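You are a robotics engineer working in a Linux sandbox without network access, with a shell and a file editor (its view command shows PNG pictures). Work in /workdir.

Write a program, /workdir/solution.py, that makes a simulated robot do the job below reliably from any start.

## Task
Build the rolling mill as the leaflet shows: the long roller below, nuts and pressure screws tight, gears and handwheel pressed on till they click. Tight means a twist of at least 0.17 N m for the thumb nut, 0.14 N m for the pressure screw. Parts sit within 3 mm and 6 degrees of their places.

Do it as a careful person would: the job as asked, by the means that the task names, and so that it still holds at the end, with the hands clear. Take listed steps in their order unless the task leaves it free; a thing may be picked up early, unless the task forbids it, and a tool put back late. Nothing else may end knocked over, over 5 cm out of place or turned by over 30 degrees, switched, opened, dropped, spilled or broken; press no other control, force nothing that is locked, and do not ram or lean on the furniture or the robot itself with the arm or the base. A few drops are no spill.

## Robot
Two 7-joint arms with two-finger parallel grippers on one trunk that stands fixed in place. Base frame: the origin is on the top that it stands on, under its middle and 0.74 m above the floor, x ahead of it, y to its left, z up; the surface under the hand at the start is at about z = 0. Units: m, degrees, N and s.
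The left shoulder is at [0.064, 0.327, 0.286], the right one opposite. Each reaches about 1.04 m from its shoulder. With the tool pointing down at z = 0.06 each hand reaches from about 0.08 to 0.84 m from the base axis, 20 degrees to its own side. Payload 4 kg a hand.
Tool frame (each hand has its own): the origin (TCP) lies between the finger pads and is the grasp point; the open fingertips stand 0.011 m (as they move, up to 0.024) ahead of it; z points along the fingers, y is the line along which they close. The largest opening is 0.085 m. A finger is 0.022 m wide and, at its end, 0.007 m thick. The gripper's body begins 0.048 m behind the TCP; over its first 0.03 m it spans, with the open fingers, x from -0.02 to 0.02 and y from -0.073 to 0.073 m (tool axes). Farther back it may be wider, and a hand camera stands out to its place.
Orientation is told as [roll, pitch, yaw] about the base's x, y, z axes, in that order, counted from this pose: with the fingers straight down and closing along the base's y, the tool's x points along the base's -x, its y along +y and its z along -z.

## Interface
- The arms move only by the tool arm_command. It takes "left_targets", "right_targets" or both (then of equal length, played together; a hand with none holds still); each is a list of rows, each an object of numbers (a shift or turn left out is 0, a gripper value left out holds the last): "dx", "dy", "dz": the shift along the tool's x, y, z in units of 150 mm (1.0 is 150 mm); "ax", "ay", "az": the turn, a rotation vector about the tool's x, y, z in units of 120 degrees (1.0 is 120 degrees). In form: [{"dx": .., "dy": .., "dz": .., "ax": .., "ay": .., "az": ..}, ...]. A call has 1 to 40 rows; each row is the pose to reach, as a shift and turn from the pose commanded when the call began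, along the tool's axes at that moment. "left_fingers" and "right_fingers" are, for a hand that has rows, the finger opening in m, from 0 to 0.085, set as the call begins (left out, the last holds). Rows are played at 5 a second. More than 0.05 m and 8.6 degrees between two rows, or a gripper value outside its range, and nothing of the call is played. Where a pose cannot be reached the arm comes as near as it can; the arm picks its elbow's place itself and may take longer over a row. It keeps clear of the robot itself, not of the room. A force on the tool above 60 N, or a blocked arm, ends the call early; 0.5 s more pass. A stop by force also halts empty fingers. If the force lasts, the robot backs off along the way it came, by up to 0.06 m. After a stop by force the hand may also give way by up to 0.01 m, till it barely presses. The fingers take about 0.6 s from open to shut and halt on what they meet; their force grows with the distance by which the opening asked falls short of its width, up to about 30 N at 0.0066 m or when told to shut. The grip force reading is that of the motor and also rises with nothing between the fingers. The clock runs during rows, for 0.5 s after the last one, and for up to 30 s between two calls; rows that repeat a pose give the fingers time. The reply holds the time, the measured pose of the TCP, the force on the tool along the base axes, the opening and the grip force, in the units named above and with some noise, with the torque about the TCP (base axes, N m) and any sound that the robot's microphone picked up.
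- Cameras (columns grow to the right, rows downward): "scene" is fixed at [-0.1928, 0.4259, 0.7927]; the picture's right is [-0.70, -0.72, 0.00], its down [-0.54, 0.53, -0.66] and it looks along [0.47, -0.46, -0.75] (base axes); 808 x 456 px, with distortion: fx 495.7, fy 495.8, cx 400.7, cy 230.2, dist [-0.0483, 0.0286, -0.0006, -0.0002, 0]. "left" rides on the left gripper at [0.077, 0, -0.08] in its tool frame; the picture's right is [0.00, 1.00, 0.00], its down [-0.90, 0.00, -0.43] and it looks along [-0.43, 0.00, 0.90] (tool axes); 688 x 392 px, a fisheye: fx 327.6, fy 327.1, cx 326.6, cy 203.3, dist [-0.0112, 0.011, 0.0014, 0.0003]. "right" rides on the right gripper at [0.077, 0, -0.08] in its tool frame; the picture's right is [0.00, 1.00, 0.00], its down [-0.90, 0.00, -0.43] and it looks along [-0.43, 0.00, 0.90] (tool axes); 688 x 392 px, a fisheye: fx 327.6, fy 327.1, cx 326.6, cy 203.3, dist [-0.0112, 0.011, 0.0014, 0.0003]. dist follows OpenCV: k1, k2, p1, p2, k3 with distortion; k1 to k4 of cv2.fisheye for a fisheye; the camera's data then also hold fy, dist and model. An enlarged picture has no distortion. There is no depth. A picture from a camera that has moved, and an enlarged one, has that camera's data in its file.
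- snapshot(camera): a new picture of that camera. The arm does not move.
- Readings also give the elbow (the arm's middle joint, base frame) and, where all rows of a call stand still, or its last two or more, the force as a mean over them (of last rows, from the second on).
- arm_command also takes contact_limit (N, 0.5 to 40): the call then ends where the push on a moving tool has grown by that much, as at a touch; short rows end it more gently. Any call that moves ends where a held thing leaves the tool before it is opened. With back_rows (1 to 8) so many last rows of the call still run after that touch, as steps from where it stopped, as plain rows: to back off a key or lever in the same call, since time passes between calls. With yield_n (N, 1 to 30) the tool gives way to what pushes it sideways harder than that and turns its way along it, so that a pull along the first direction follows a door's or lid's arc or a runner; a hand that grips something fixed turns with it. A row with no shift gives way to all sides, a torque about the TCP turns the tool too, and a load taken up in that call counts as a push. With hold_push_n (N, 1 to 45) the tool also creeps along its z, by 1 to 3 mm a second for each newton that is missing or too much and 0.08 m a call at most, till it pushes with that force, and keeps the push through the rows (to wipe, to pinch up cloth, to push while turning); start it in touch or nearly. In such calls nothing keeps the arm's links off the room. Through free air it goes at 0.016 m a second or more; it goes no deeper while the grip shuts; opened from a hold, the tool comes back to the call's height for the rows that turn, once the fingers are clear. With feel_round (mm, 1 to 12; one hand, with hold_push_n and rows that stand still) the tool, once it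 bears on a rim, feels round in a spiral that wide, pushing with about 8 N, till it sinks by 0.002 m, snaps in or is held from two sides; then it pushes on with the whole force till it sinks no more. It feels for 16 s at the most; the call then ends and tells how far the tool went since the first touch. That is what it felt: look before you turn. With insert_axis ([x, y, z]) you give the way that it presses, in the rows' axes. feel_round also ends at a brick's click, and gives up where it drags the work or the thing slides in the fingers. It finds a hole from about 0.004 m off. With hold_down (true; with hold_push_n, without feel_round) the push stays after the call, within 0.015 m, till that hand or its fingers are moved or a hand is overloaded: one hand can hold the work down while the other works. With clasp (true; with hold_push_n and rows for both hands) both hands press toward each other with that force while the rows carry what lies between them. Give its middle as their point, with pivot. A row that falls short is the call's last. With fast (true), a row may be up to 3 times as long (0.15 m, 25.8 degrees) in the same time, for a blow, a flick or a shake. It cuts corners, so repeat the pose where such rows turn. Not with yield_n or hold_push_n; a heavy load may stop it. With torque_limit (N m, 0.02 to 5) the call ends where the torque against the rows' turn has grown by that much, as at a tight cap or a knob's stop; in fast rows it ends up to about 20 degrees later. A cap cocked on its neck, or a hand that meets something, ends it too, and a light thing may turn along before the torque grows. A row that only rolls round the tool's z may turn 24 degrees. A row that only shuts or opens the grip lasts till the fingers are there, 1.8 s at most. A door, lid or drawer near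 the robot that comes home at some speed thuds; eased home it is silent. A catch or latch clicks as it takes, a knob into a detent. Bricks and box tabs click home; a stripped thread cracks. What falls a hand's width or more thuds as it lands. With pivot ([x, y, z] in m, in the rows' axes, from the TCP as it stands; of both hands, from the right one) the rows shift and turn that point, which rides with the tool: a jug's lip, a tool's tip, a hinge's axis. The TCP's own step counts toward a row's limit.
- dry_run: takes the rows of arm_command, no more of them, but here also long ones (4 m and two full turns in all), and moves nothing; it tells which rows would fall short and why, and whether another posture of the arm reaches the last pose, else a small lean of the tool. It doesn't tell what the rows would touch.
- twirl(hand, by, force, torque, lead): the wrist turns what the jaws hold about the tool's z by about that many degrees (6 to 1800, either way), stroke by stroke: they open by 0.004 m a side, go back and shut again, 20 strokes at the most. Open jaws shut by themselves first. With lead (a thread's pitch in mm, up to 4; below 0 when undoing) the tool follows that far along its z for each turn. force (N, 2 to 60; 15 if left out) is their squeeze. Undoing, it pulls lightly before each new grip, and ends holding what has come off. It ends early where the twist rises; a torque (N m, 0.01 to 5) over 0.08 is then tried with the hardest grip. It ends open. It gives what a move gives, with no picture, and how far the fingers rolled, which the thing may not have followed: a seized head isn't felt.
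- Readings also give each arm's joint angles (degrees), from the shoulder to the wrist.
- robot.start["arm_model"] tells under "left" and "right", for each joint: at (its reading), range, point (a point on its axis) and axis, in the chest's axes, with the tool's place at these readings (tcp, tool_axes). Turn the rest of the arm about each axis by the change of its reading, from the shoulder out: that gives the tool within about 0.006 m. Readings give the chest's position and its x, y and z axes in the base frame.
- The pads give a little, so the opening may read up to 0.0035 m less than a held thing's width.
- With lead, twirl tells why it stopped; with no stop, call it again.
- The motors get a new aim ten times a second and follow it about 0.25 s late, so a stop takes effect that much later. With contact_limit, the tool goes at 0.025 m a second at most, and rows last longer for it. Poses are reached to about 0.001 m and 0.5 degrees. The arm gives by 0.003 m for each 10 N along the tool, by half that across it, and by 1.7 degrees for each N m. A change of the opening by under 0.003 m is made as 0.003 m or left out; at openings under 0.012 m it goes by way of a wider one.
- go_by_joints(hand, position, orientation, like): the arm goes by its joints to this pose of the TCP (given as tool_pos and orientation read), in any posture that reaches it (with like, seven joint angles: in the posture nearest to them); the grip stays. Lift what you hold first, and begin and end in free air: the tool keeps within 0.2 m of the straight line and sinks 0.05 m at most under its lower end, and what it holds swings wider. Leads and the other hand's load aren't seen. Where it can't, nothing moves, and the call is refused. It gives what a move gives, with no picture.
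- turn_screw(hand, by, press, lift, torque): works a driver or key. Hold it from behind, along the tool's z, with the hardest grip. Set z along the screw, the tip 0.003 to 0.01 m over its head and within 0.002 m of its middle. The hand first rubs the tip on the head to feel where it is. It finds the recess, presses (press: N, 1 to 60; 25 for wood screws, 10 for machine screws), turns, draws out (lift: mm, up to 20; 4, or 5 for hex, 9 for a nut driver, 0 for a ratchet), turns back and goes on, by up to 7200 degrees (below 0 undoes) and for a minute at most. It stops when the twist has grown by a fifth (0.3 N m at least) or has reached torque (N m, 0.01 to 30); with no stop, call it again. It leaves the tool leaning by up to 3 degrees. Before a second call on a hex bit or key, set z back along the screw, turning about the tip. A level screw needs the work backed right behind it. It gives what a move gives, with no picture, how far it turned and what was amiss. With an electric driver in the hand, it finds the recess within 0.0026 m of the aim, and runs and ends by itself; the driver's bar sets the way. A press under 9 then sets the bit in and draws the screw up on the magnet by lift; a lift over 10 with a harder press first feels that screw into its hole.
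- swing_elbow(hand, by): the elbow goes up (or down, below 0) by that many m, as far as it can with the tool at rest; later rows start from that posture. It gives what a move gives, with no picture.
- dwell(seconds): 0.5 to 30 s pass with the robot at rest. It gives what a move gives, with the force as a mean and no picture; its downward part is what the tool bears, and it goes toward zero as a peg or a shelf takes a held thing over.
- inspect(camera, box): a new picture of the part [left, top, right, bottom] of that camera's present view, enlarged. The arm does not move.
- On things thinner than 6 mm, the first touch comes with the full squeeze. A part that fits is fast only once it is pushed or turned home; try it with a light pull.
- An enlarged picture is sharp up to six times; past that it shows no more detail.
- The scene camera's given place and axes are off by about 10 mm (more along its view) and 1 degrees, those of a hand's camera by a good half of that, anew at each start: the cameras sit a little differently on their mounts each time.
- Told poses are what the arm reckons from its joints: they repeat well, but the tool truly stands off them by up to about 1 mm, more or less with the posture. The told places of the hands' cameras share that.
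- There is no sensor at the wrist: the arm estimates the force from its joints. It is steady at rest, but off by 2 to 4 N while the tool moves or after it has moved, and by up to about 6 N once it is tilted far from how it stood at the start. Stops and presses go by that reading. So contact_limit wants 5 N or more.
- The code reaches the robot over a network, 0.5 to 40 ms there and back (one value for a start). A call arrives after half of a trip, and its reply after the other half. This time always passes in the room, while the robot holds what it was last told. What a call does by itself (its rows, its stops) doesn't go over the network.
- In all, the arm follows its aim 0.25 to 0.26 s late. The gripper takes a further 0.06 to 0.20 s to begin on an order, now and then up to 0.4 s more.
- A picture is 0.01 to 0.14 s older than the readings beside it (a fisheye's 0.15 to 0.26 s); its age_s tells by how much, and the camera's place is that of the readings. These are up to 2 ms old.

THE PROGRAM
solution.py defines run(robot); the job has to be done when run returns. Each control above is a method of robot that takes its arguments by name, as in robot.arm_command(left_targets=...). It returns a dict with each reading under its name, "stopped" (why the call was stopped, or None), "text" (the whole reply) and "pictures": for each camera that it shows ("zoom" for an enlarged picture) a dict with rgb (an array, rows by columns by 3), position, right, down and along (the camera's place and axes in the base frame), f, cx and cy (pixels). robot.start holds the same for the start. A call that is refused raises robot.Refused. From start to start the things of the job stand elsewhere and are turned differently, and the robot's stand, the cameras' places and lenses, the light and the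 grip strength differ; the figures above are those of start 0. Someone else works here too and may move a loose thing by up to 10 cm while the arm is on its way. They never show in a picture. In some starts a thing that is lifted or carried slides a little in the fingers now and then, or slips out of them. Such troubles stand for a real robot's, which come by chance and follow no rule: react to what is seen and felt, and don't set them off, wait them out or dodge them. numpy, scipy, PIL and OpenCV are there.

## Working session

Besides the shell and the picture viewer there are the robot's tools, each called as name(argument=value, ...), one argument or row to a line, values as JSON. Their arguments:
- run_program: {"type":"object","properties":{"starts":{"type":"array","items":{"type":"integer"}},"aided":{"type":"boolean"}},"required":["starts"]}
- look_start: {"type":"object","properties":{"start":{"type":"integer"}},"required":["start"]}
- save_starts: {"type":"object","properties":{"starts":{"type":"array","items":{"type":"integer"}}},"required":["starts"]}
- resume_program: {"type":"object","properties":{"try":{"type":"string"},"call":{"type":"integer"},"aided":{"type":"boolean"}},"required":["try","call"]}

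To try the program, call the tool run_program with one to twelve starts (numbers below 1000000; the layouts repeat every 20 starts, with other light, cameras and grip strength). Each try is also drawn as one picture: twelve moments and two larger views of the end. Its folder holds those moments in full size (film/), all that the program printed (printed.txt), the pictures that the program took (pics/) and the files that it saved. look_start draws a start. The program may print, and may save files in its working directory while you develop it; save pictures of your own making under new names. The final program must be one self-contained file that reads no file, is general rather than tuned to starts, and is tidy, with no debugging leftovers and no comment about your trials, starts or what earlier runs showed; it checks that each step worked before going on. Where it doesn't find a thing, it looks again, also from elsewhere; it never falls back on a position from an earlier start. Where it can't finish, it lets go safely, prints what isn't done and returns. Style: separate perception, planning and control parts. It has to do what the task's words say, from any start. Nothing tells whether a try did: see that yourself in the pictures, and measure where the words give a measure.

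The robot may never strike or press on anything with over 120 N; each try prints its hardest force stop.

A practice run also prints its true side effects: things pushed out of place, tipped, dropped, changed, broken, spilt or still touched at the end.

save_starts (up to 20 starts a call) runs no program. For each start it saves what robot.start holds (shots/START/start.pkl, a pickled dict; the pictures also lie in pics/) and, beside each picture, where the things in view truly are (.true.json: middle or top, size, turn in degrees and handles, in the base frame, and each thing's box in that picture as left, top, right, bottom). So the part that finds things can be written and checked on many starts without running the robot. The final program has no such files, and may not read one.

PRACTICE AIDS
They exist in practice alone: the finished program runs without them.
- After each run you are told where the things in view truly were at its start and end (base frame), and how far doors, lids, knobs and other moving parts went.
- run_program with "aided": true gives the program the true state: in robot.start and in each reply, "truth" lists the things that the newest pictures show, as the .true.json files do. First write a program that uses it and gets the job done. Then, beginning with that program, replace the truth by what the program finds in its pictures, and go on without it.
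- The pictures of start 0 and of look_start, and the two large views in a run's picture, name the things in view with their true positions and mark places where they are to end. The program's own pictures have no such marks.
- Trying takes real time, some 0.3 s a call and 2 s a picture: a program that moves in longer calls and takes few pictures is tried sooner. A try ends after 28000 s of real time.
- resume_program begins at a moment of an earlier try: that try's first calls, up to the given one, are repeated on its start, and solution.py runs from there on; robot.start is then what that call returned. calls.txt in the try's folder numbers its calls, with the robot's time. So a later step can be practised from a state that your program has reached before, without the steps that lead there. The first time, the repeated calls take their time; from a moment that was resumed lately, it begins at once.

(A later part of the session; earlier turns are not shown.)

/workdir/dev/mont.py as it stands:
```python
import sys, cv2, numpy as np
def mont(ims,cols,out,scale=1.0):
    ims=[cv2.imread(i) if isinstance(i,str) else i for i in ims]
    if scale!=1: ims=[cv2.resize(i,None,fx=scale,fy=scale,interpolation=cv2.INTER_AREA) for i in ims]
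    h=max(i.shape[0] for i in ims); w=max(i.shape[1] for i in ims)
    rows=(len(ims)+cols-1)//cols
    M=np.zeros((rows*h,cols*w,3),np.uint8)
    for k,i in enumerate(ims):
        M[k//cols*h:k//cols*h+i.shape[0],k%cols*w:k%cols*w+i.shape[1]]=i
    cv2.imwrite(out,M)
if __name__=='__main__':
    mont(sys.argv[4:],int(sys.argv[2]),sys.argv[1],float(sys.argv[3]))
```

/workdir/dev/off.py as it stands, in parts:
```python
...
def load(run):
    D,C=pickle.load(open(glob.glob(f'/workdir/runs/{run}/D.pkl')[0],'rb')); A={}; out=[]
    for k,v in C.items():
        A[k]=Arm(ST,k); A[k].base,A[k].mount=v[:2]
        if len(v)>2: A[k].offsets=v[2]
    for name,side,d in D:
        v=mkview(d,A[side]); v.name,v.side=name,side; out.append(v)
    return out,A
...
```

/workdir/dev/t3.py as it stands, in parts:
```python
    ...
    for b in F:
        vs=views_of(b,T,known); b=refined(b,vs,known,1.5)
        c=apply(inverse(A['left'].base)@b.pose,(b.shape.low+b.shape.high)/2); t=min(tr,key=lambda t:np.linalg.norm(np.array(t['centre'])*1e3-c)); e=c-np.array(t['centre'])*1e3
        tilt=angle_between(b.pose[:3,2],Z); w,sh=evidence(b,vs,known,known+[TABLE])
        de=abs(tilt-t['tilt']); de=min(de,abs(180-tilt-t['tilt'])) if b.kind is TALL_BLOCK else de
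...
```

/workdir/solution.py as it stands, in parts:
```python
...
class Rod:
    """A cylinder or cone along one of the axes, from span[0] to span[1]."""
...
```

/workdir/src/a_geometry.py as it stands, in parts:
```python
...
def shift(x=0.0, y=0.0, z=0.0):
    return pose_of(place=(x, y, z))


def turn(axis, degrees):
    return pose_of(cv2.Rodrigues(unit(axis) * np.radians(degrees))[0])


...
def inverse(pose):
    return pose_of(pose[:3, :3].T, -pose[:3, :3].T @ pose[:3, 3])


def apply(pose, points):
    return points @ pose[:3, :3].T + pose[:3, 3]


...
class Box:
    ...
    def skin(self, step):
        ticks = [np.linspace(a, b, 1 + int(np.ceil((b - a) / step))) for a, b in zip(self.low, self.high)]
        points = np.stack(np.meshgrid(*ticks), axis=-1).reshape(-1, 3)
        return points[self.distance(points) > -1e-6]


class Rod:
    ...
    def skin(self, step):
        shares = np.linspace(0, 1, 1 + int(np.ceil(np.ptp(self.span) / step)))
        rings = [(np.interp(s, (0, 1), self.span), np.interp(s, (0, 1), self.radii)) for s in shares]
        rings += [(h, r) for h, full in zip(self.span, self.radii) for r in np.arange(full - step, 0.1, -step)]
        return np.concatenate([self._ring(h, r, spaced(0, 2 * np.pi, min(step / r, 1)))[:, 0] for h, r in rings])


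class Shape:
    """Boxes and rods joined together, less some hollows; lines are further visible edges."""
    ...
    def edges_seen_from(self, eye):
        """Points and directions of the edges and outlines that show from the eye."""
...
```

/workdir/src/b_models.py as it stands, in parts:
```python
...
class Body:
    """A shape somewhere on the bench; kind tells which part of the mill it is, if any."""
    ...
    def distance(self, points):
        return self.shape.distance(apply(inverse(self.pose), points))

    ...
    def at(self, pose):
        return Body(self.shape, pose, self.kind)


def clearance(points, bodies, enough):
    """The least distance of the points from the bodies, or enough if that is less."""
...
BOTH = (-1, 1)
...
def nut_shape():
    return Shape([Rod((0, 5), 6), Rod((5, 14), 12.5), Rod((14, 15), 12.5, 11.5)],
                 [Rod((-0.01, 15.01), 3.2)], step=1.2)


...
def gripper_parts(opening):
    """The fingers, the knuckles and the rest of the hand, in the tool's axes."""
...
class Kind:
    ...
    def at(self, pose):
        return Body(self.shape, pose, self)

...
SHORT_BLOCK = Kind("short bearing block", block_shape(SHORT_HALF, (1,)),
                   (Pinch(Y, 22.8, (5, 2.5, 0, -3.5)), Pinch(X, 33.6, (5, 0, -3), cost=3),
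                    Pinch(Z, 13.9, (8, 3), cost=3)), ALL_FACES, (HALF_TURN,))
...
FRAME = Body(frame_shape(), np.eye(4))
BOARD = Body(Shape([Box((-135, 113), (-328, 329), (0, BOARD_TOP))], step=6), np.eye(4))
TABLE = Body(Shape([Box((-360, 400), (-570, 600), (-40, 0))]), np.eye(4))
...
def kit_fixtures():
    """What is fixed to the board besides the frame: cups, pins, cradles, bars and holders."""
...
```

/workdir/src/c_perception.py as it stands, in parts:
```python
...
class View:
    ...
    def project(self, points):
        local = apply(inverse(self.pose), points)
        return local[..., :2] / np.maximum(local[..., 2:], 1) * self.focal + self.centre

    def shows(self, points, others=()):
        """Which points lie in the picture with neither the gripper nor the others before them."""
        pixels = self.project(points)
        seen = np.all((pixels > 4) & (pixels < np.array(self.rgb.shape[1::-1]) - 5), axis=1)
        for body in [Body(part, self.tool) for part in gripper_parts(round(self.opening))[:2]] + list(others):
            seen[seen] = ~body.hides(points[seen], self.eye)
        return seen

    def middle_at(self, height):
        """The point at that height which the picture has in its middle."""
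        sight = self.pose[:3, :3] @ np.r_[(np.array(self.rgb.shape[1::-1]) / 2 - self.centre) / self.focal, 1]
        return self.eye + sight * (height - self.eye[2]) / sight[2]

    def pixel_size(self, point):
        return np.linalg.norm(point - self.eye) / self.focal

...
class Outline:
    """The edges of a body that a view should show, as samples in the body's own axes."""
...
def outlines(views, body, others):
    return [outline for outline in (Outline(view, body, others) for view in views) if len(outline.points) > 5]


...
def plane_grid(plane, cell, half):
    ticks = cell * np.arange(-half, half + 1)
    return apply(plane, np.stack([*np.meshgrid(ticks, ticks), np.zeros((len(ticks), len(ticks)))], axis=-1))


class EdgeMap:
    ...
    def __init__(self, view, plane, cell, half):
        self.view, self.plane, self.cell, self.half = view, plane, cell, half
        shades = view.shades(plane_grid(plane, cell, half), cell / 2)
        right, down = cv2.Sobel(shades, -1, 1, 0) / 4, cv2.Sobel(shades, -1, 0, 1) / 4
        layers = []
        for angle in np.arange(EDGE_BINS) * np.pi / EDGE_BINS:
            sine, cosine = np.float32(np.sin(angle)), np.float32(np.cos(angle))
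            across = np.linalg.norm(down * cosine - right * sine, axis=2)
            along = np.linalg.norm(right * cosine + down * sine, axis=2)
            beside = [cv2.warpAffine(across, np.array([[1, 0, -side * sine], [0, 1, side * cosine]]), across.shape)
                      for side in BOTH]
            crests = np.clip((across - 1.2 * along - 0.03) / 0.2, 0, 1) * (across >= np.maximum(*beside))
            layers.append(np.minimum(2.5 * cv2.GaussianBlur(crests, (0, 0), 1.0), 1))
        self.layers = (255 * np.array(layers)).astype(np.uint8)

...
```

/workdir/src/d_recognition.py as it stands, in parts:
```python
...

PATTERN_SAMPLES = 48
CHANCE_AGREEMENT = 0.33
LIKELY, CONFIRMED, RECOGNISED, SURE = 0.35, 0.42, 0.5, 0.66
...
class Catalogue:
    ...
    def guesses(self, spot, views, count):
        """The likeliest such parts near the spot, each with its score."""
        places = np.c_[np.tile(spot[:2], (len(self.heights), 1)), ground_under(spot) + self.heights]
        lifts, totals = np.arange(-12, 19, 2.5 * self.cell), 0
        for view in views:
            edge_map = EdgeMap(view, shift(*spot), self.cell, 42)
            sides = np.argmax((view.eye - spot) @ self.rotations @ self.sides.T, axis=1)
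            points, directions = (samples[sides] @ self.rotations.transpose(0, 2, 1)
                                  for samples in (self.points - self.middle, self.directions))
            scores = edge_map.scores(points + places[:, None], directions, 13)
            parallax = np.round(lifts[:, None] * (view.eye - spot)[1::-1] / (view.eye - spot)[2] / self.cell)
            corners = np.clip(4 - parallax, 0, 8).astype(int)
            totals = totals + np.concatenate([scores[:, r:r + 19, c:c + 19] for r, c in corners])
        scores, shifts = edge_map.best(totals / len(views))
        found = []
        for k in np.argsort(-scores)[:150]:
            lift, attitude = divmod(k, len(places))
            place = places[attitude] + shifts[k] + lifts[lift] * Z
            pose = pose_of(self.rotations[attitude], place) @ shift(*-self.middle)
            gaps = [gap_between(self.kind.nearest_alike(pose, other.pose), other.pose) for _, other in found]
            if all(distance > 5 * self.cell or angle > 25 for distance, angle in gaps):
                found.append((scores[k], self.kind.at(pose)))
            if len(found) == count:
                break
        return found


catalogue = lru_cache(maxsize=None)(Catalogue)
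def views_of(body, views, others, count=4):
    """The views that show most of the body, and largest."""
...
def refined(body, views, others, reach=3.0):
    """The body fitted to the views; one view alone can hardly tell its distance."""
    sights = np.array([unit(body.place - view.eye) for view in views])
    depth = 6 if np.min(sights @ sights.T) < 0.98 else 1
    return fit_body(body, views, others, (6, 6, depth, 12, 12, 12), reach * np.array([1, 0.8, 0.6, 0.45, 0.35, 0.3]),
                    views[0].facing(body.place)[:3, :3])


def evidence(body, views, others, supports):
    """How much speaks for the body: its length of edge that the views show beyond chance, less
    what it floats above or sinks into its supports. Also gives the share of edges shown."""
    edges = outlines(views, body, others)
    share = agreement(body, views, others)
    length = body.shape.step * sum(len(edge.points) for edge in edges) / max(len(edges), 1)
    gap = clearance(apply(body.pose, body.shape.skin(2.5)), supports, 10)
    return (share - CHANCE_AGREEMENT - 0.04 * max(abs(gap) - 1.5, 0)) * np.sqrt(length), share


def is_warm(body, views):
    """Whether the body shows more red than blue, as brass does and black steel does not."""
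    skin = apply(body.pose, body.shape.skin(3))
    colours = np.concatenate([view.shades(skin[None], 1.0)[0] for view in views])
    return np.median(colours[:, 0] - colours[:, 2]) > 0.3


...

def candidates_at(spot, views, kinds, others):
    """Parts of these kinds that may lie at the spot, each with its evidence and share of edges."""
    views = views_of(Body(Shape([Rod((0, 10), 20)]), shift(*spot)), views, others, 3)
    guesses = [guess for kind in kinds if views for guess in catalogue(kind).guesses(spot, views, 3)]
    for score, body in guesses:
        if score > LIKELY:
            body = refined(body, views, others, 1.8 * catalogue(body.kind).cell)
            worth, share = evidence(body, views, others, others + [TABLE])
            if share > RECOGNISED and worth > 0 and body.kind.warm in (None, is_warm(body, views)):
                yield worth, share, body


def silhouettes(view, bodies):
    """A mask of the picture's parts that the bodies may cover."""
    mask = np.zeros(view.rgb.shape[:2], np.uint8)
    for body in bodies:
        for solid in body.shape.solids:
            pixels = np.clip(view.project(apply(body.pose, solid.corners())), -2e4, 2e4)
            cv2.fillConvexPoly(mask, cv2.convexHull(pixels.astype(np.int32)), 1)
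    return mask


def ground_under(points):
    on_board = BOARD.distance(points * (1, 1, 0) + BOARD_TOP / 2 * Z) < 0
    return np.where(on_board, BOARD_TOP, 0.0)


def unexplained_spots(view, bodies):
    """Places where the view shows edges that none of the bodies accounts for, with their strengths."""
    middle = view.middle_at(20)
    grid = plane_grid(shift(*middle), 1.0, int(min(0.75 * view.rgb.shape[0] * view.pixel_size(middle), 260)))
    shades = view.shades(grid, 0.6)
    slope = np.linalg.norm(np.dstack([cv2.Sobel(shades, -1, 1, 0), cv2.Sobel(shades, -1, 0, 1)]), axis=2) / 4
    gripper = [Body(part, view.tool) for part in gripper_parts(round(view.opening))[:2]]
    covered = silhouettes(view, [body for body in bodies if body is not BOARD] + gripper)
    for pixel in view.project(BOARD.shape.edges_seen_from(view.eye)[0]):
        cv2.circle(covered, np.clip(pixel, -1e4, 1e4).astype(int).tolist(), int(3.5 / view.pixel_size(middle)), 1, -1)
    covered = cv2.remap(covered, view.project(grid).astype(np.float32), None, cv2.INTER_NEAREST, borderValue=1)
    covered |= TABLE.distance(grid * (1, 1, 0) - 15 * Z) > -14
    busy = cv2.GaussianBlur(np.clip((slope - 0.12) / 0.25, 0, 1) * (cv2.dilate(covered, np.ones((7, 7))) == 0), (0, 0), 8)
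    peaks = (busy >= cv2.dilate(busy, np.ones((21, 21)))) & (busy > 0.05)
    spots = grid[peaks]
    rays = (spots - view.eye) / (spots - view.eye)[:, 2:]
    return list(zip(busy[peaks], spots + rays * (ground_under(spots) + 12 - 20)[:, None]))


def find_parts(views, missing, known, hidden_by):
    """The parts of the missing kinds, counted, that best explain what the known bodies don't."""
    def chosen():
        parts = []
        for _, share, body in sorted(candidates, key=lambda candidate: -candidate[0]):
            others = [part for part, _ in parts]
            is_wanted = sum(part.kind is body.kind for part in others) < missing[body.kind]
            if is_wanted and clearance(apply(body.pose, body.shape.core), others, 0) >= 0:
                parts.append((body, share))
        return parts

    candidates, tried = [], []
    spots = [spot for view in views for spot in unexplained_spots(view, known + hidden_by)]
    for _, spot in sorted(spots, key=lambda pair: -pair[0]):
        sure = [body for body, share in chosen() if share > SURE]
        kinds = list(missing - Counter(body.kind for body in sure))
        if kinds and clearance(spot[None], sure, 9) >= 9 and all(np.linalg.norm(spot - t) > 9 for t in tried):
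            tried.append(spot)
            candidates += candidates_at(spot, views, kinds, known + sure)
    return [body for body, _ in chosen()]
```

View /tmp/a.png

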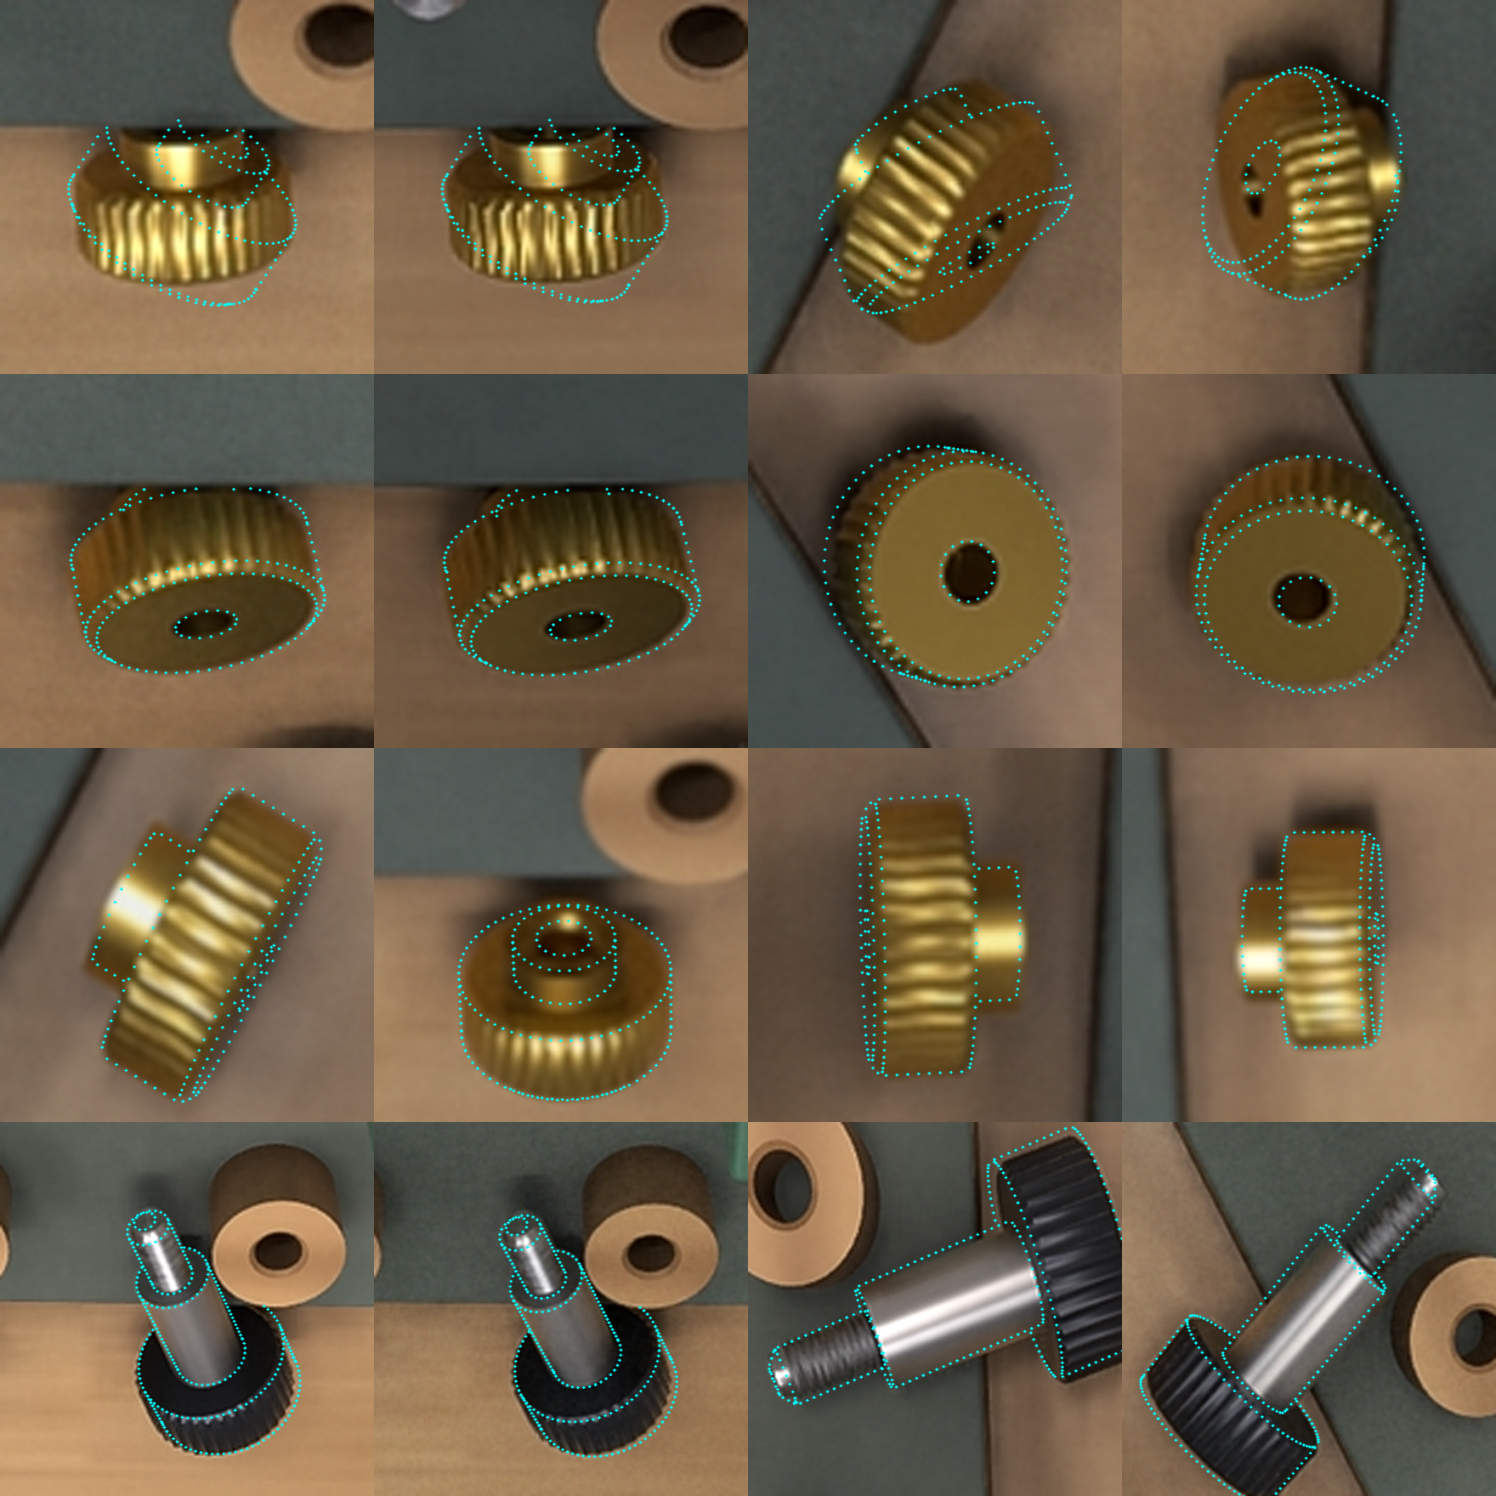

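```bash
cd /workdir; python - <<'EOF'
p='src/b_models.py'; s=open(p).read()
s=s.replace("Rod((0, 5), 6), Rod((5, 14), 12.5)","Rod((0, 5), 6.7), Rod((5, 14), 12.4)").replace("Rod((14, 15), 12.5, 11.5)","Rod((14, 15), 12.4, 11.5)").replace("[Rod((-0.01, 15.01), 3.2)]","[Rod((-0.01, 15.01), 3.1)]")
open(p,'w').write(s)
p='src/c_perception.py'; s=open(p).read()
s=s.replace('''            crests = np.clip((across - 1.2 * along - 0.03) / 0.2, 0, 1) * (across >= np.maximum(*beside))
            layers.append(np.minimum(2.5 * cv2.GaussianBlur(crests, (0, 0), 1.0), 1))
''','''            crests = np.clip((across - 1.2 * along - 0.02) / 0.1, 0, 1) * (across >= np.maximum(*beside))
            near, crowded = (cv2.GaussianBlur(crests, (0, 0), sigma) for sigma in (1, 3))
            layers.append(np.minimum(2.5 * near, 1) / (1 + 4 * np.maximum(crowded - 0.13, 0)))
''')
open(p,'w').write(s)
p='src/d_recognition.py'; s=open(p).read()
i=s.index('def unexplained_spots('); j=s.index('def find_parts(')
s=s[:i]+'''def unexplained_edges(view, bodies):
    """How busy the view is with edges that none of the bodies accounts for, on a coarse grid
    over the table, and how much of each cell it shows."""
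    middle = view.middle_at(20)
    half = int(min(0.75 * view.rgb.shape[0] * view.pixel_size(middle), 260))
    grid = plane_grid(shift(*middle), 1.0, half)
    shades = view.shades(grid, 0.6)
    slope = np.linalg.norm(np.dstack([cv2.Sobel(shades, -1, 1, 0), cv2.Sobel(shades, -1, 0, 1)]), axis=2) / 4
    gripper = [Body(part, view.tool) for part in gripper_parts(round(view.opening))[:2]]
    covered = silhouettes(view, [body for body in bodies if body is not BOARD] + gripper)
    for pixel in view.project(BOARD.shape.edges_seen_from(view.eye)[0]):
        cv2.circle(covered, np.clip(pixel, -1e4, 1e4).astype(int).tolist(), int(3.5 / view.pixel_size(middle)), 1, -1)
    covered = cv2.remap(covered, view.project(grid).astype(np.float32), None, cv2.INTER_NEAREST, borderValue=1)
    shown = np.float32(cv2.dilate(covered, np.ones((7, 7))) == 0)
    cells = np.float32(TABLE_GRID[..., :2] - middle[:2] + half)
    return [cv2.remap(cv2.GaussianBlur(layer, (0, 0), 10), cells, None, cv2.INTER_LINEAR)
            for layer in (np.clip((slope - 0.08) / 0.2, 0, 1) * shown, shown)]


def unexplained_spots(views, bodies):
    """Places where something lies besides the bodies, the plainest first."""
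    busy, shown = np.sum([unexplained_edges(view, bodies) for view in views], axis=0)
    busy = busy / (shown + 0.5) * (TABLE.distance(TABLE_GRID - 15 * Z) < -14)
    peaks = (busy >= cv2.dilate(busy, np.ones((7, 7)))) & (busy > 0.04)
    spots = TABLE_GRID[peaks][np.argsort(-busy[peaks])]
    return spots + (ground_under(spots) + 12)[:, None] * Z


'''+s[j:]
i=s.index('    candidates, tried = [], []')
s=s[:i]+'''    candidates = []
    for spot in unexplained_spots(views, known + hidden_by)[:30]:
        sure = [body for body, share in chosen() if share > SURE]
        kinds = list(missing - Counter(body.kind for body in sure))
        if kinds and clearance(spot[None], sure, 5) >= 5:
            candidates += candidates_at(spot, views, kinds, known + sure)
    return [body for body, _ in chosen()]
'''
s=s.replace("PATTERN_SAMPLES = 48\n","TABLE_GRID = plane_grid(np.eye(4), 3.0, 200)\nPATTERN_SAMPLES = 48\n")
s=s.replace("self.cell, 42)","self.cell, 46)").replace("directions, 13)","directions, 17)").replace("r:r + 19, c:c + 19","r:r + 27, c:c + 27")
open(p,'w').write(s)
EOF
cd dev; export OMP_NUM_THREADS=1; (python t3.py /tmp/a.png 0 1 2 4 5 > /tmp/o1 2>&1 & python t3.py /tmp/b.png 7 9 12 14 17 > /tmp/o2 2>&1; wait); cat /tmp/o1 /tmp/o2
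```

```text
0 ta n4 0.86 e0.6 a0 | ta n3 0.85 e0.9 a0 | sh n4 0.87 e0.8 a0 | sh n4 0.86 e0.9 a0 | sh n4 0.85 e0.9 a0 | sh n3 0.87 e0.9 a0 | pr n4 0.76 e1.5 a0 | th n4 0.69 e1.5 a4 | pr n4 0.61 e1.8 a0 | th n4 0.60 e0.8 a3
0 missed [] 23 s
1 sh n4 0.86 e1.1 a0 | sh n4 0.85 e1.0 a0 | sh n4 0.76 e1.5 a0 | sh n4 0.81 e0.7 a0 | ta n4 0.72 e2.9 a0 | ta n4 0.83 e1.3 a0 | pr n4 0.69 e1.0 a1 | pr n4 0.67 e2.5 a0 | th n4 0.74 e1.3 a0 | th n4 0.67 e1.5 a1
1 missed [] 17 s
2 sh n4 0.85 e0.4 a0 | ta n4 0.82 e1.2 a0 | sh n4 0.82 e1.1 a0 | ta n4 0.82 e0.6 a0 | sh n4 0.78 e1.6 a0 | sh n4 0.80 e1.4 a0 | pr n4 0.73 e0.9 a1 | th n4 0.71 e0.8 a0 | pr n4 0.64 e3.1 a0 | th n4 0.59 e2.3 a0
2 missed [] 21 s
4 ta n2 0.85 e0.3 a0 | sh n4 0.85 e0.2 a1 | sh n4 0.84 e0.6 a0 | sh n4 0.79 e0.3 a1 | sh n4 0.80 e0.4 a1 | pr n4 0.72 e0.7 a1 | ta n4 0.72 e0.5 a0 | pr n4 0.78 e0.9 a1 | th n4 0.72 e0.5 a0 | th n4 0.67 e0.7 a0
4 missed [] 14 s
5 ta n4 0.76 e0.6 a0 | sh n4 0.76 e1.0 a0 | sh n3 0.86 e0.9 a0 | ta n3 0.81 e1.1 a0 | sh n4 0.80 e0.8 a0 | sh n4 0.80 e0.8 a0 | pr n4 0.66 e1.9 a0 | pr n4 0.63 e1.8 a0 | th n4 0.68 e1.3 a2 | th n4 0.68 e0.3 a2
5 missed [] 17 s
7 sh n4 0.86 e1.3 a0 | ta n4 0.79 e1.4 a0 | sh n4 0.84 e1.6 a0 | sh n4 0.84 e1.8 a0 | sh n4 0.84 e1.9 a0 | ta n4 0.83 e2.0 a0 | th n4 0.67 e1.7 a1 | th n4 0.66 e0.8 a1 | pr n4 0.60 e2.3 a0 | pr n4 0.53 e3.8 a2
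7 missed [] 23 s
9 sh n4 0.78 e0.4 a0 | ta n4 0.77 e0.7 a0 | ta n4 0.69 e0.7 a0 | sh n4 0.76 e0.8 a1 | sh n4 0.76 e1.2 a0 | sh n3 0.74 e0.3 a0 | pr n4 0.67 e0.2 a1 | pr n4 0.68 e1.2 a1 | th n4 0.68 e0.4 a3 | th n4 0.64 e0.6 a0
9 missed [] 16 s
12 ta n4 0.81 e0.4 a0 | BAD sh n3 0.93 e0.7 a178 | sh n4 0.83 e0.4 a0 | sh n4 0.80 e0.9 a1 | sh n4 0.79 e0.4 a1 | ta n4 0.81 e0.7 a0 | pr n4 0.69 e1.1 a2 | th n4 0.72 e1.0 a1 | pr n4 0.62 e1.2 a1 | th n4 0.69 e0.9 a0
12 missed [('short bearing block', [0.336, 0.321, 0.019], 0)] 14 s
14 ta n4 0.93 e1.2 a0 | sh n3 0.86 e1.1 a0 | sh n4 0.86 e0.8 a1 | sh n4 0.84 e0.7 a0 | sh n4 0.80 e0.9 a0 | ta n4 0.63 e1.2 a0 | pr n4 0.70 e1.9 a0 | pr n4 0.60 e1.8 a2 | th n4 0.65 e1.5 a4 | th n4 0.60 e1.8 a5
14 missed [] 20 s
17 sh n4 0.80 e1.3 a0 | sh n4 0.79 e0.5 a0 | sh n4 0.81 e0.6 a1 | sh n4 0.82 e0.4 a1 | ta n4 0.76 e0.6 a1 | ta n4 0.82 e0.3 a0 | pr n4 0.74 e0.7 a0 | pr n3 0.73 e1.0 a0 | th n3 0.73 e0.8 a4 | th n4 0.71 e0.9 a2
17 missed [] 14 s
```

```bash
cd /workdir; python - <<'EOF'
p='src/d_recognition.py'; s=open(p).read()
i=s.index('def candidates_at('); j=s.index('def silhouettes(')
s=s[:i]+'''def polished(body, views, others):
    """The best fit among the body and what it is easily taken for: itself turned over or shifted."""
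    middle = shift(*catalogue(body.kind).middle)
    changes = ([np.eye(4)] + [middle @ turn(axis, 180) @ inverse(middle) for axis in (X, Y)]
               + [shift(*side * 2.5 * axis) for axis in (X, Y, Z) for side in BOTH])
    fits = [refined(body.at(body.pose @ change), views, others, 2.0) for change in changes]
    return max(fits, key=lambda fit: evidence(fit, views, others)[0])


def candidates_at(spot, views, kinds, others):
    """Parts of these kinds that may lie at the spot, each with its evidence and share of edges."""
    views = views_of(Body(Shape([Rod((0, 10), 20)]), shift(*spot)), views, others)
    guesses = [guess for kind in kinds if views for guess in catalogue(kind).guesses(spot, views[:3], 3)]
    fits = [refined(body, views, others, 1.8 * catalogue(body.kind).cell) for score, body in guesses if score > LIKELY]
    judged = sorted(((*evidence(body, views, others), body) for body in fits), key=lambda candidate: -candidate[0])
    if judged and judged[0][1] > CONFIRMED:
        best = polished(judged[0][2], views, others)
        judged[0] = (*evidence(best, views, others), best)
    return [(worth, share, body) for worth, share, body in judged
            if share > RECOGNISED and worth > 0 and body.kind.warm in (None, is_warm(body, views))]


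'''+s[j:]
s=s.replace("def evidence(body, views, others, supports):","def evidence(body, views, others):").replace("body.shape.skin(2.5)), supports, 10)","body.shape.skin(2.5)), others + [TABLE], 10)")
s=s.replace("sinks into its supports","sinks into the others")
open(p,'w').write(s)
p='dev/t3.py'; s=open(p).read()
s=s.replace("known,known+[TABLE])","known)").replace("; b=refined(b,vs,known,1.5)","")
open(p,'w').write(s)
EOF
cd dev; export OMP_NUM_THREADS=1; (python t3.py /tmp/a.png 0 1 2 4 5 > /tmp/o1 2>&1 & python t3.py /tmp/b.png 7 9 12 14 17 > /tmp/o2 2>&1; wait); cat /tmp/o1 /tmp/o2 | sed 's/ n4//g'
```

```text
0 ta n3 0.85 e1.0 a0 | ta 0.86 e0.6 a0 | sh 0.87 e0.7 a0 | sh 0.86 e0.9 a0 | sh 0.83 e0.8 a0 | sh n3 0.87 e0.9 a0 | pr 0.76 e1.5 a0 | th 0.68 e1.5 a4 | pr 0.62 e1.7 a0 | th 0.60 e0.9 a3
0 missed [] 38 s
1 sh 0.86 e1.0 a0 | sh 0.86 e1.0 a0 | ta 0.83 e1.2 a0 | sh 0.81 e0.7 a0 | sh 0.82 e1.1 a1 | ta 0.80 e1.3 a0 | pr 0.70 e1.0 a1 | th 0.74 e1.3 a0 | pr 0.68 e1.2 a0 | th 0.66 e1.5 a1
1 missed [] 22 s
2 ta 0.82 e1.1 a0 | sh 0.85 e0.4 a0 | ta 0.83 e0.4 a0 | sh 0.83 e1.1 a0 | sh 0.81 e1.4 a0 | sh 0.79 e1.5 a0 | pr 0.73 e1.7 a0 | pr 0.72 e1.0 a1 | th 0.71 e0.5 a0 | th 0.70 e0.8 a1
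2 missed [] 21 s
4 ta n2 0.86 e0.3 a0 | sh 0.86 e0.2 a1 | sh 0.85 e0.6 a0 | sh 0.80 e0.4 a1 | sh 0.80 e0.4 a1 | ta 0.73 e0.5 a0 | pr 0.78 e1.0 a1 | pr 0.72 e0.7 a1 | th 0.73 e0.6 a0 | th 0.67 e0.8 a0
4 missed [] 22 s
5 sh n3 0.86 e0.9 a0 | ta n3 0.82 e1.0 a0 | ta 0.77 e0.6 a0 | sh 0.81 e0.7 a0 | sh 0.80 e0.8 a0 | sh 0.77 e1.0 a0 | pr 0.66 e1.9 a0 | th 0.65 e1.6 a1 | pr 0.60 e0.9 a0 | th 0.69 e0.4 a2
5 missed [] 30 s
7 sh 0.88 e1.3 a0 | sh 0.85 e1.6 a0 | ta 0.78 e1.4 a0 | sh 0.85 e1.9 a0 | sh 0.84 e1.8 a0 | ta 0.83 e2.0 a0 | pr 0.68 e1.5 a0 | th 0.69 e1.9 a3 | pr 0.64 e1.8 a0 | th 0.67 e0.7 a1
7 missed [] 33 s
9 ta 0.77 e0.7 a0 | sh 0.78 e0.5 a0 | sh 0.77 e1.0 a1 | sh 0.77 e1.2 a0 | ta 0.69 e0.6 a0 | sh n3 0.74 e0.3 a0 | pr 0.69 e1.1 a1 | pr 0.67 e0.2 a1 | th 0.69 e1.7 a4 | th 0.65 e0.7 a0
9 missed [] 28 s
12 BAD sh n3 0.93 e0.6 a179 | sh 0.83 e0.4 a0 | ta 0.81 e0.4 a0 | ta 0.82 e0.7 a0 | sh 0.81 e0.8 a1 | sh 0.79 e0.5 a1 | pr 0.70 e1.1 a2 | th 0.73 e0.9 a2 | pr 0.66 e2.6 a0 | th 0.71 e1.0 a2
12 missed [('short bearing block', [0.336, 0.321, 0.019], 0)] 29 s
14 ta 0.93 e1.2 a0 | sh n3 0.86 e1.1 a0 | sh 0.85 e0.7 a0 | sh 0.87 e0.8 a0 | sh 0.80 e0.9 a0 | ta 0.64 e1.2 a0 | pr 0.70 e1.8 a0 | th 0.66 e1.2 a4 | pr 0.61 e1.8 a0 | th 0.61 e1.4 a1
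14 missed [] 42 s
17 ta 0.82 e0.3 a0 | sh 0.82 e0.4 a1 | ta 0.79 e0.8 a0 | sh 0.80 e1.2 a0 | sh 0.81 e0.6 a1 | sh 0.80 e0.4 a0 | pr 0.74 e0.7 a0 | pr n3 0.73 e0.9 a0 | th n3 0.73 e0.8 a4 | th 0.71 e0.9 a1
17 missed [] 22 s
```

```bash
cd /workdir/dev; cat > t5.py <<'EOF'
from off import *
V,A=load(f'014_start12'); T=[v for v in V if v.name=='tile']; ims=[]
known=[FRAME,BOARD]+kit_fixtures(); c=apply(A['left'].base,np.array([336,321,19.]))
for fl in (0,180):
    b=SHORT_BLOCK.at(shift(*c)@turn(Z,91)@turn(Y,fl)); vs=views_of(b,T,known); b=refined(b,vs,known); print(evidence(b,vs,known),[len(o.points) for o in outlines(vs,b,known)])
    for v in vs[:3]:
        u=np.clip(v.project(c).astype(int),62,626); 
        big=cv2.resize(v.rgb[u[1]-62:u[1]+62,u[0]-62:u[0]+62,::-1],None,fx=4,fy=4,interpolation=cv2.INTER_CUBIC)
        for q in (v.project(apply(b.pose,Outline(v,b,known).points))-u+62+.5)*4-.5: cv2.circle(big,tuple(int(a) for a in q*16),22,(255,255,0),-1,cv2.LINE_AA,4)
        ims.append(big)
mont(ims,6,'/tmp/a.png',.6)
EOF
python t5.py
```

```text
(np.float64(10.494358119136313), np.float64(0.905952726506898)) [234, 331, 265]
(np.float64(10.462550409469559), np.float64(0.928887569312666)) [214, 300, 249]
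```

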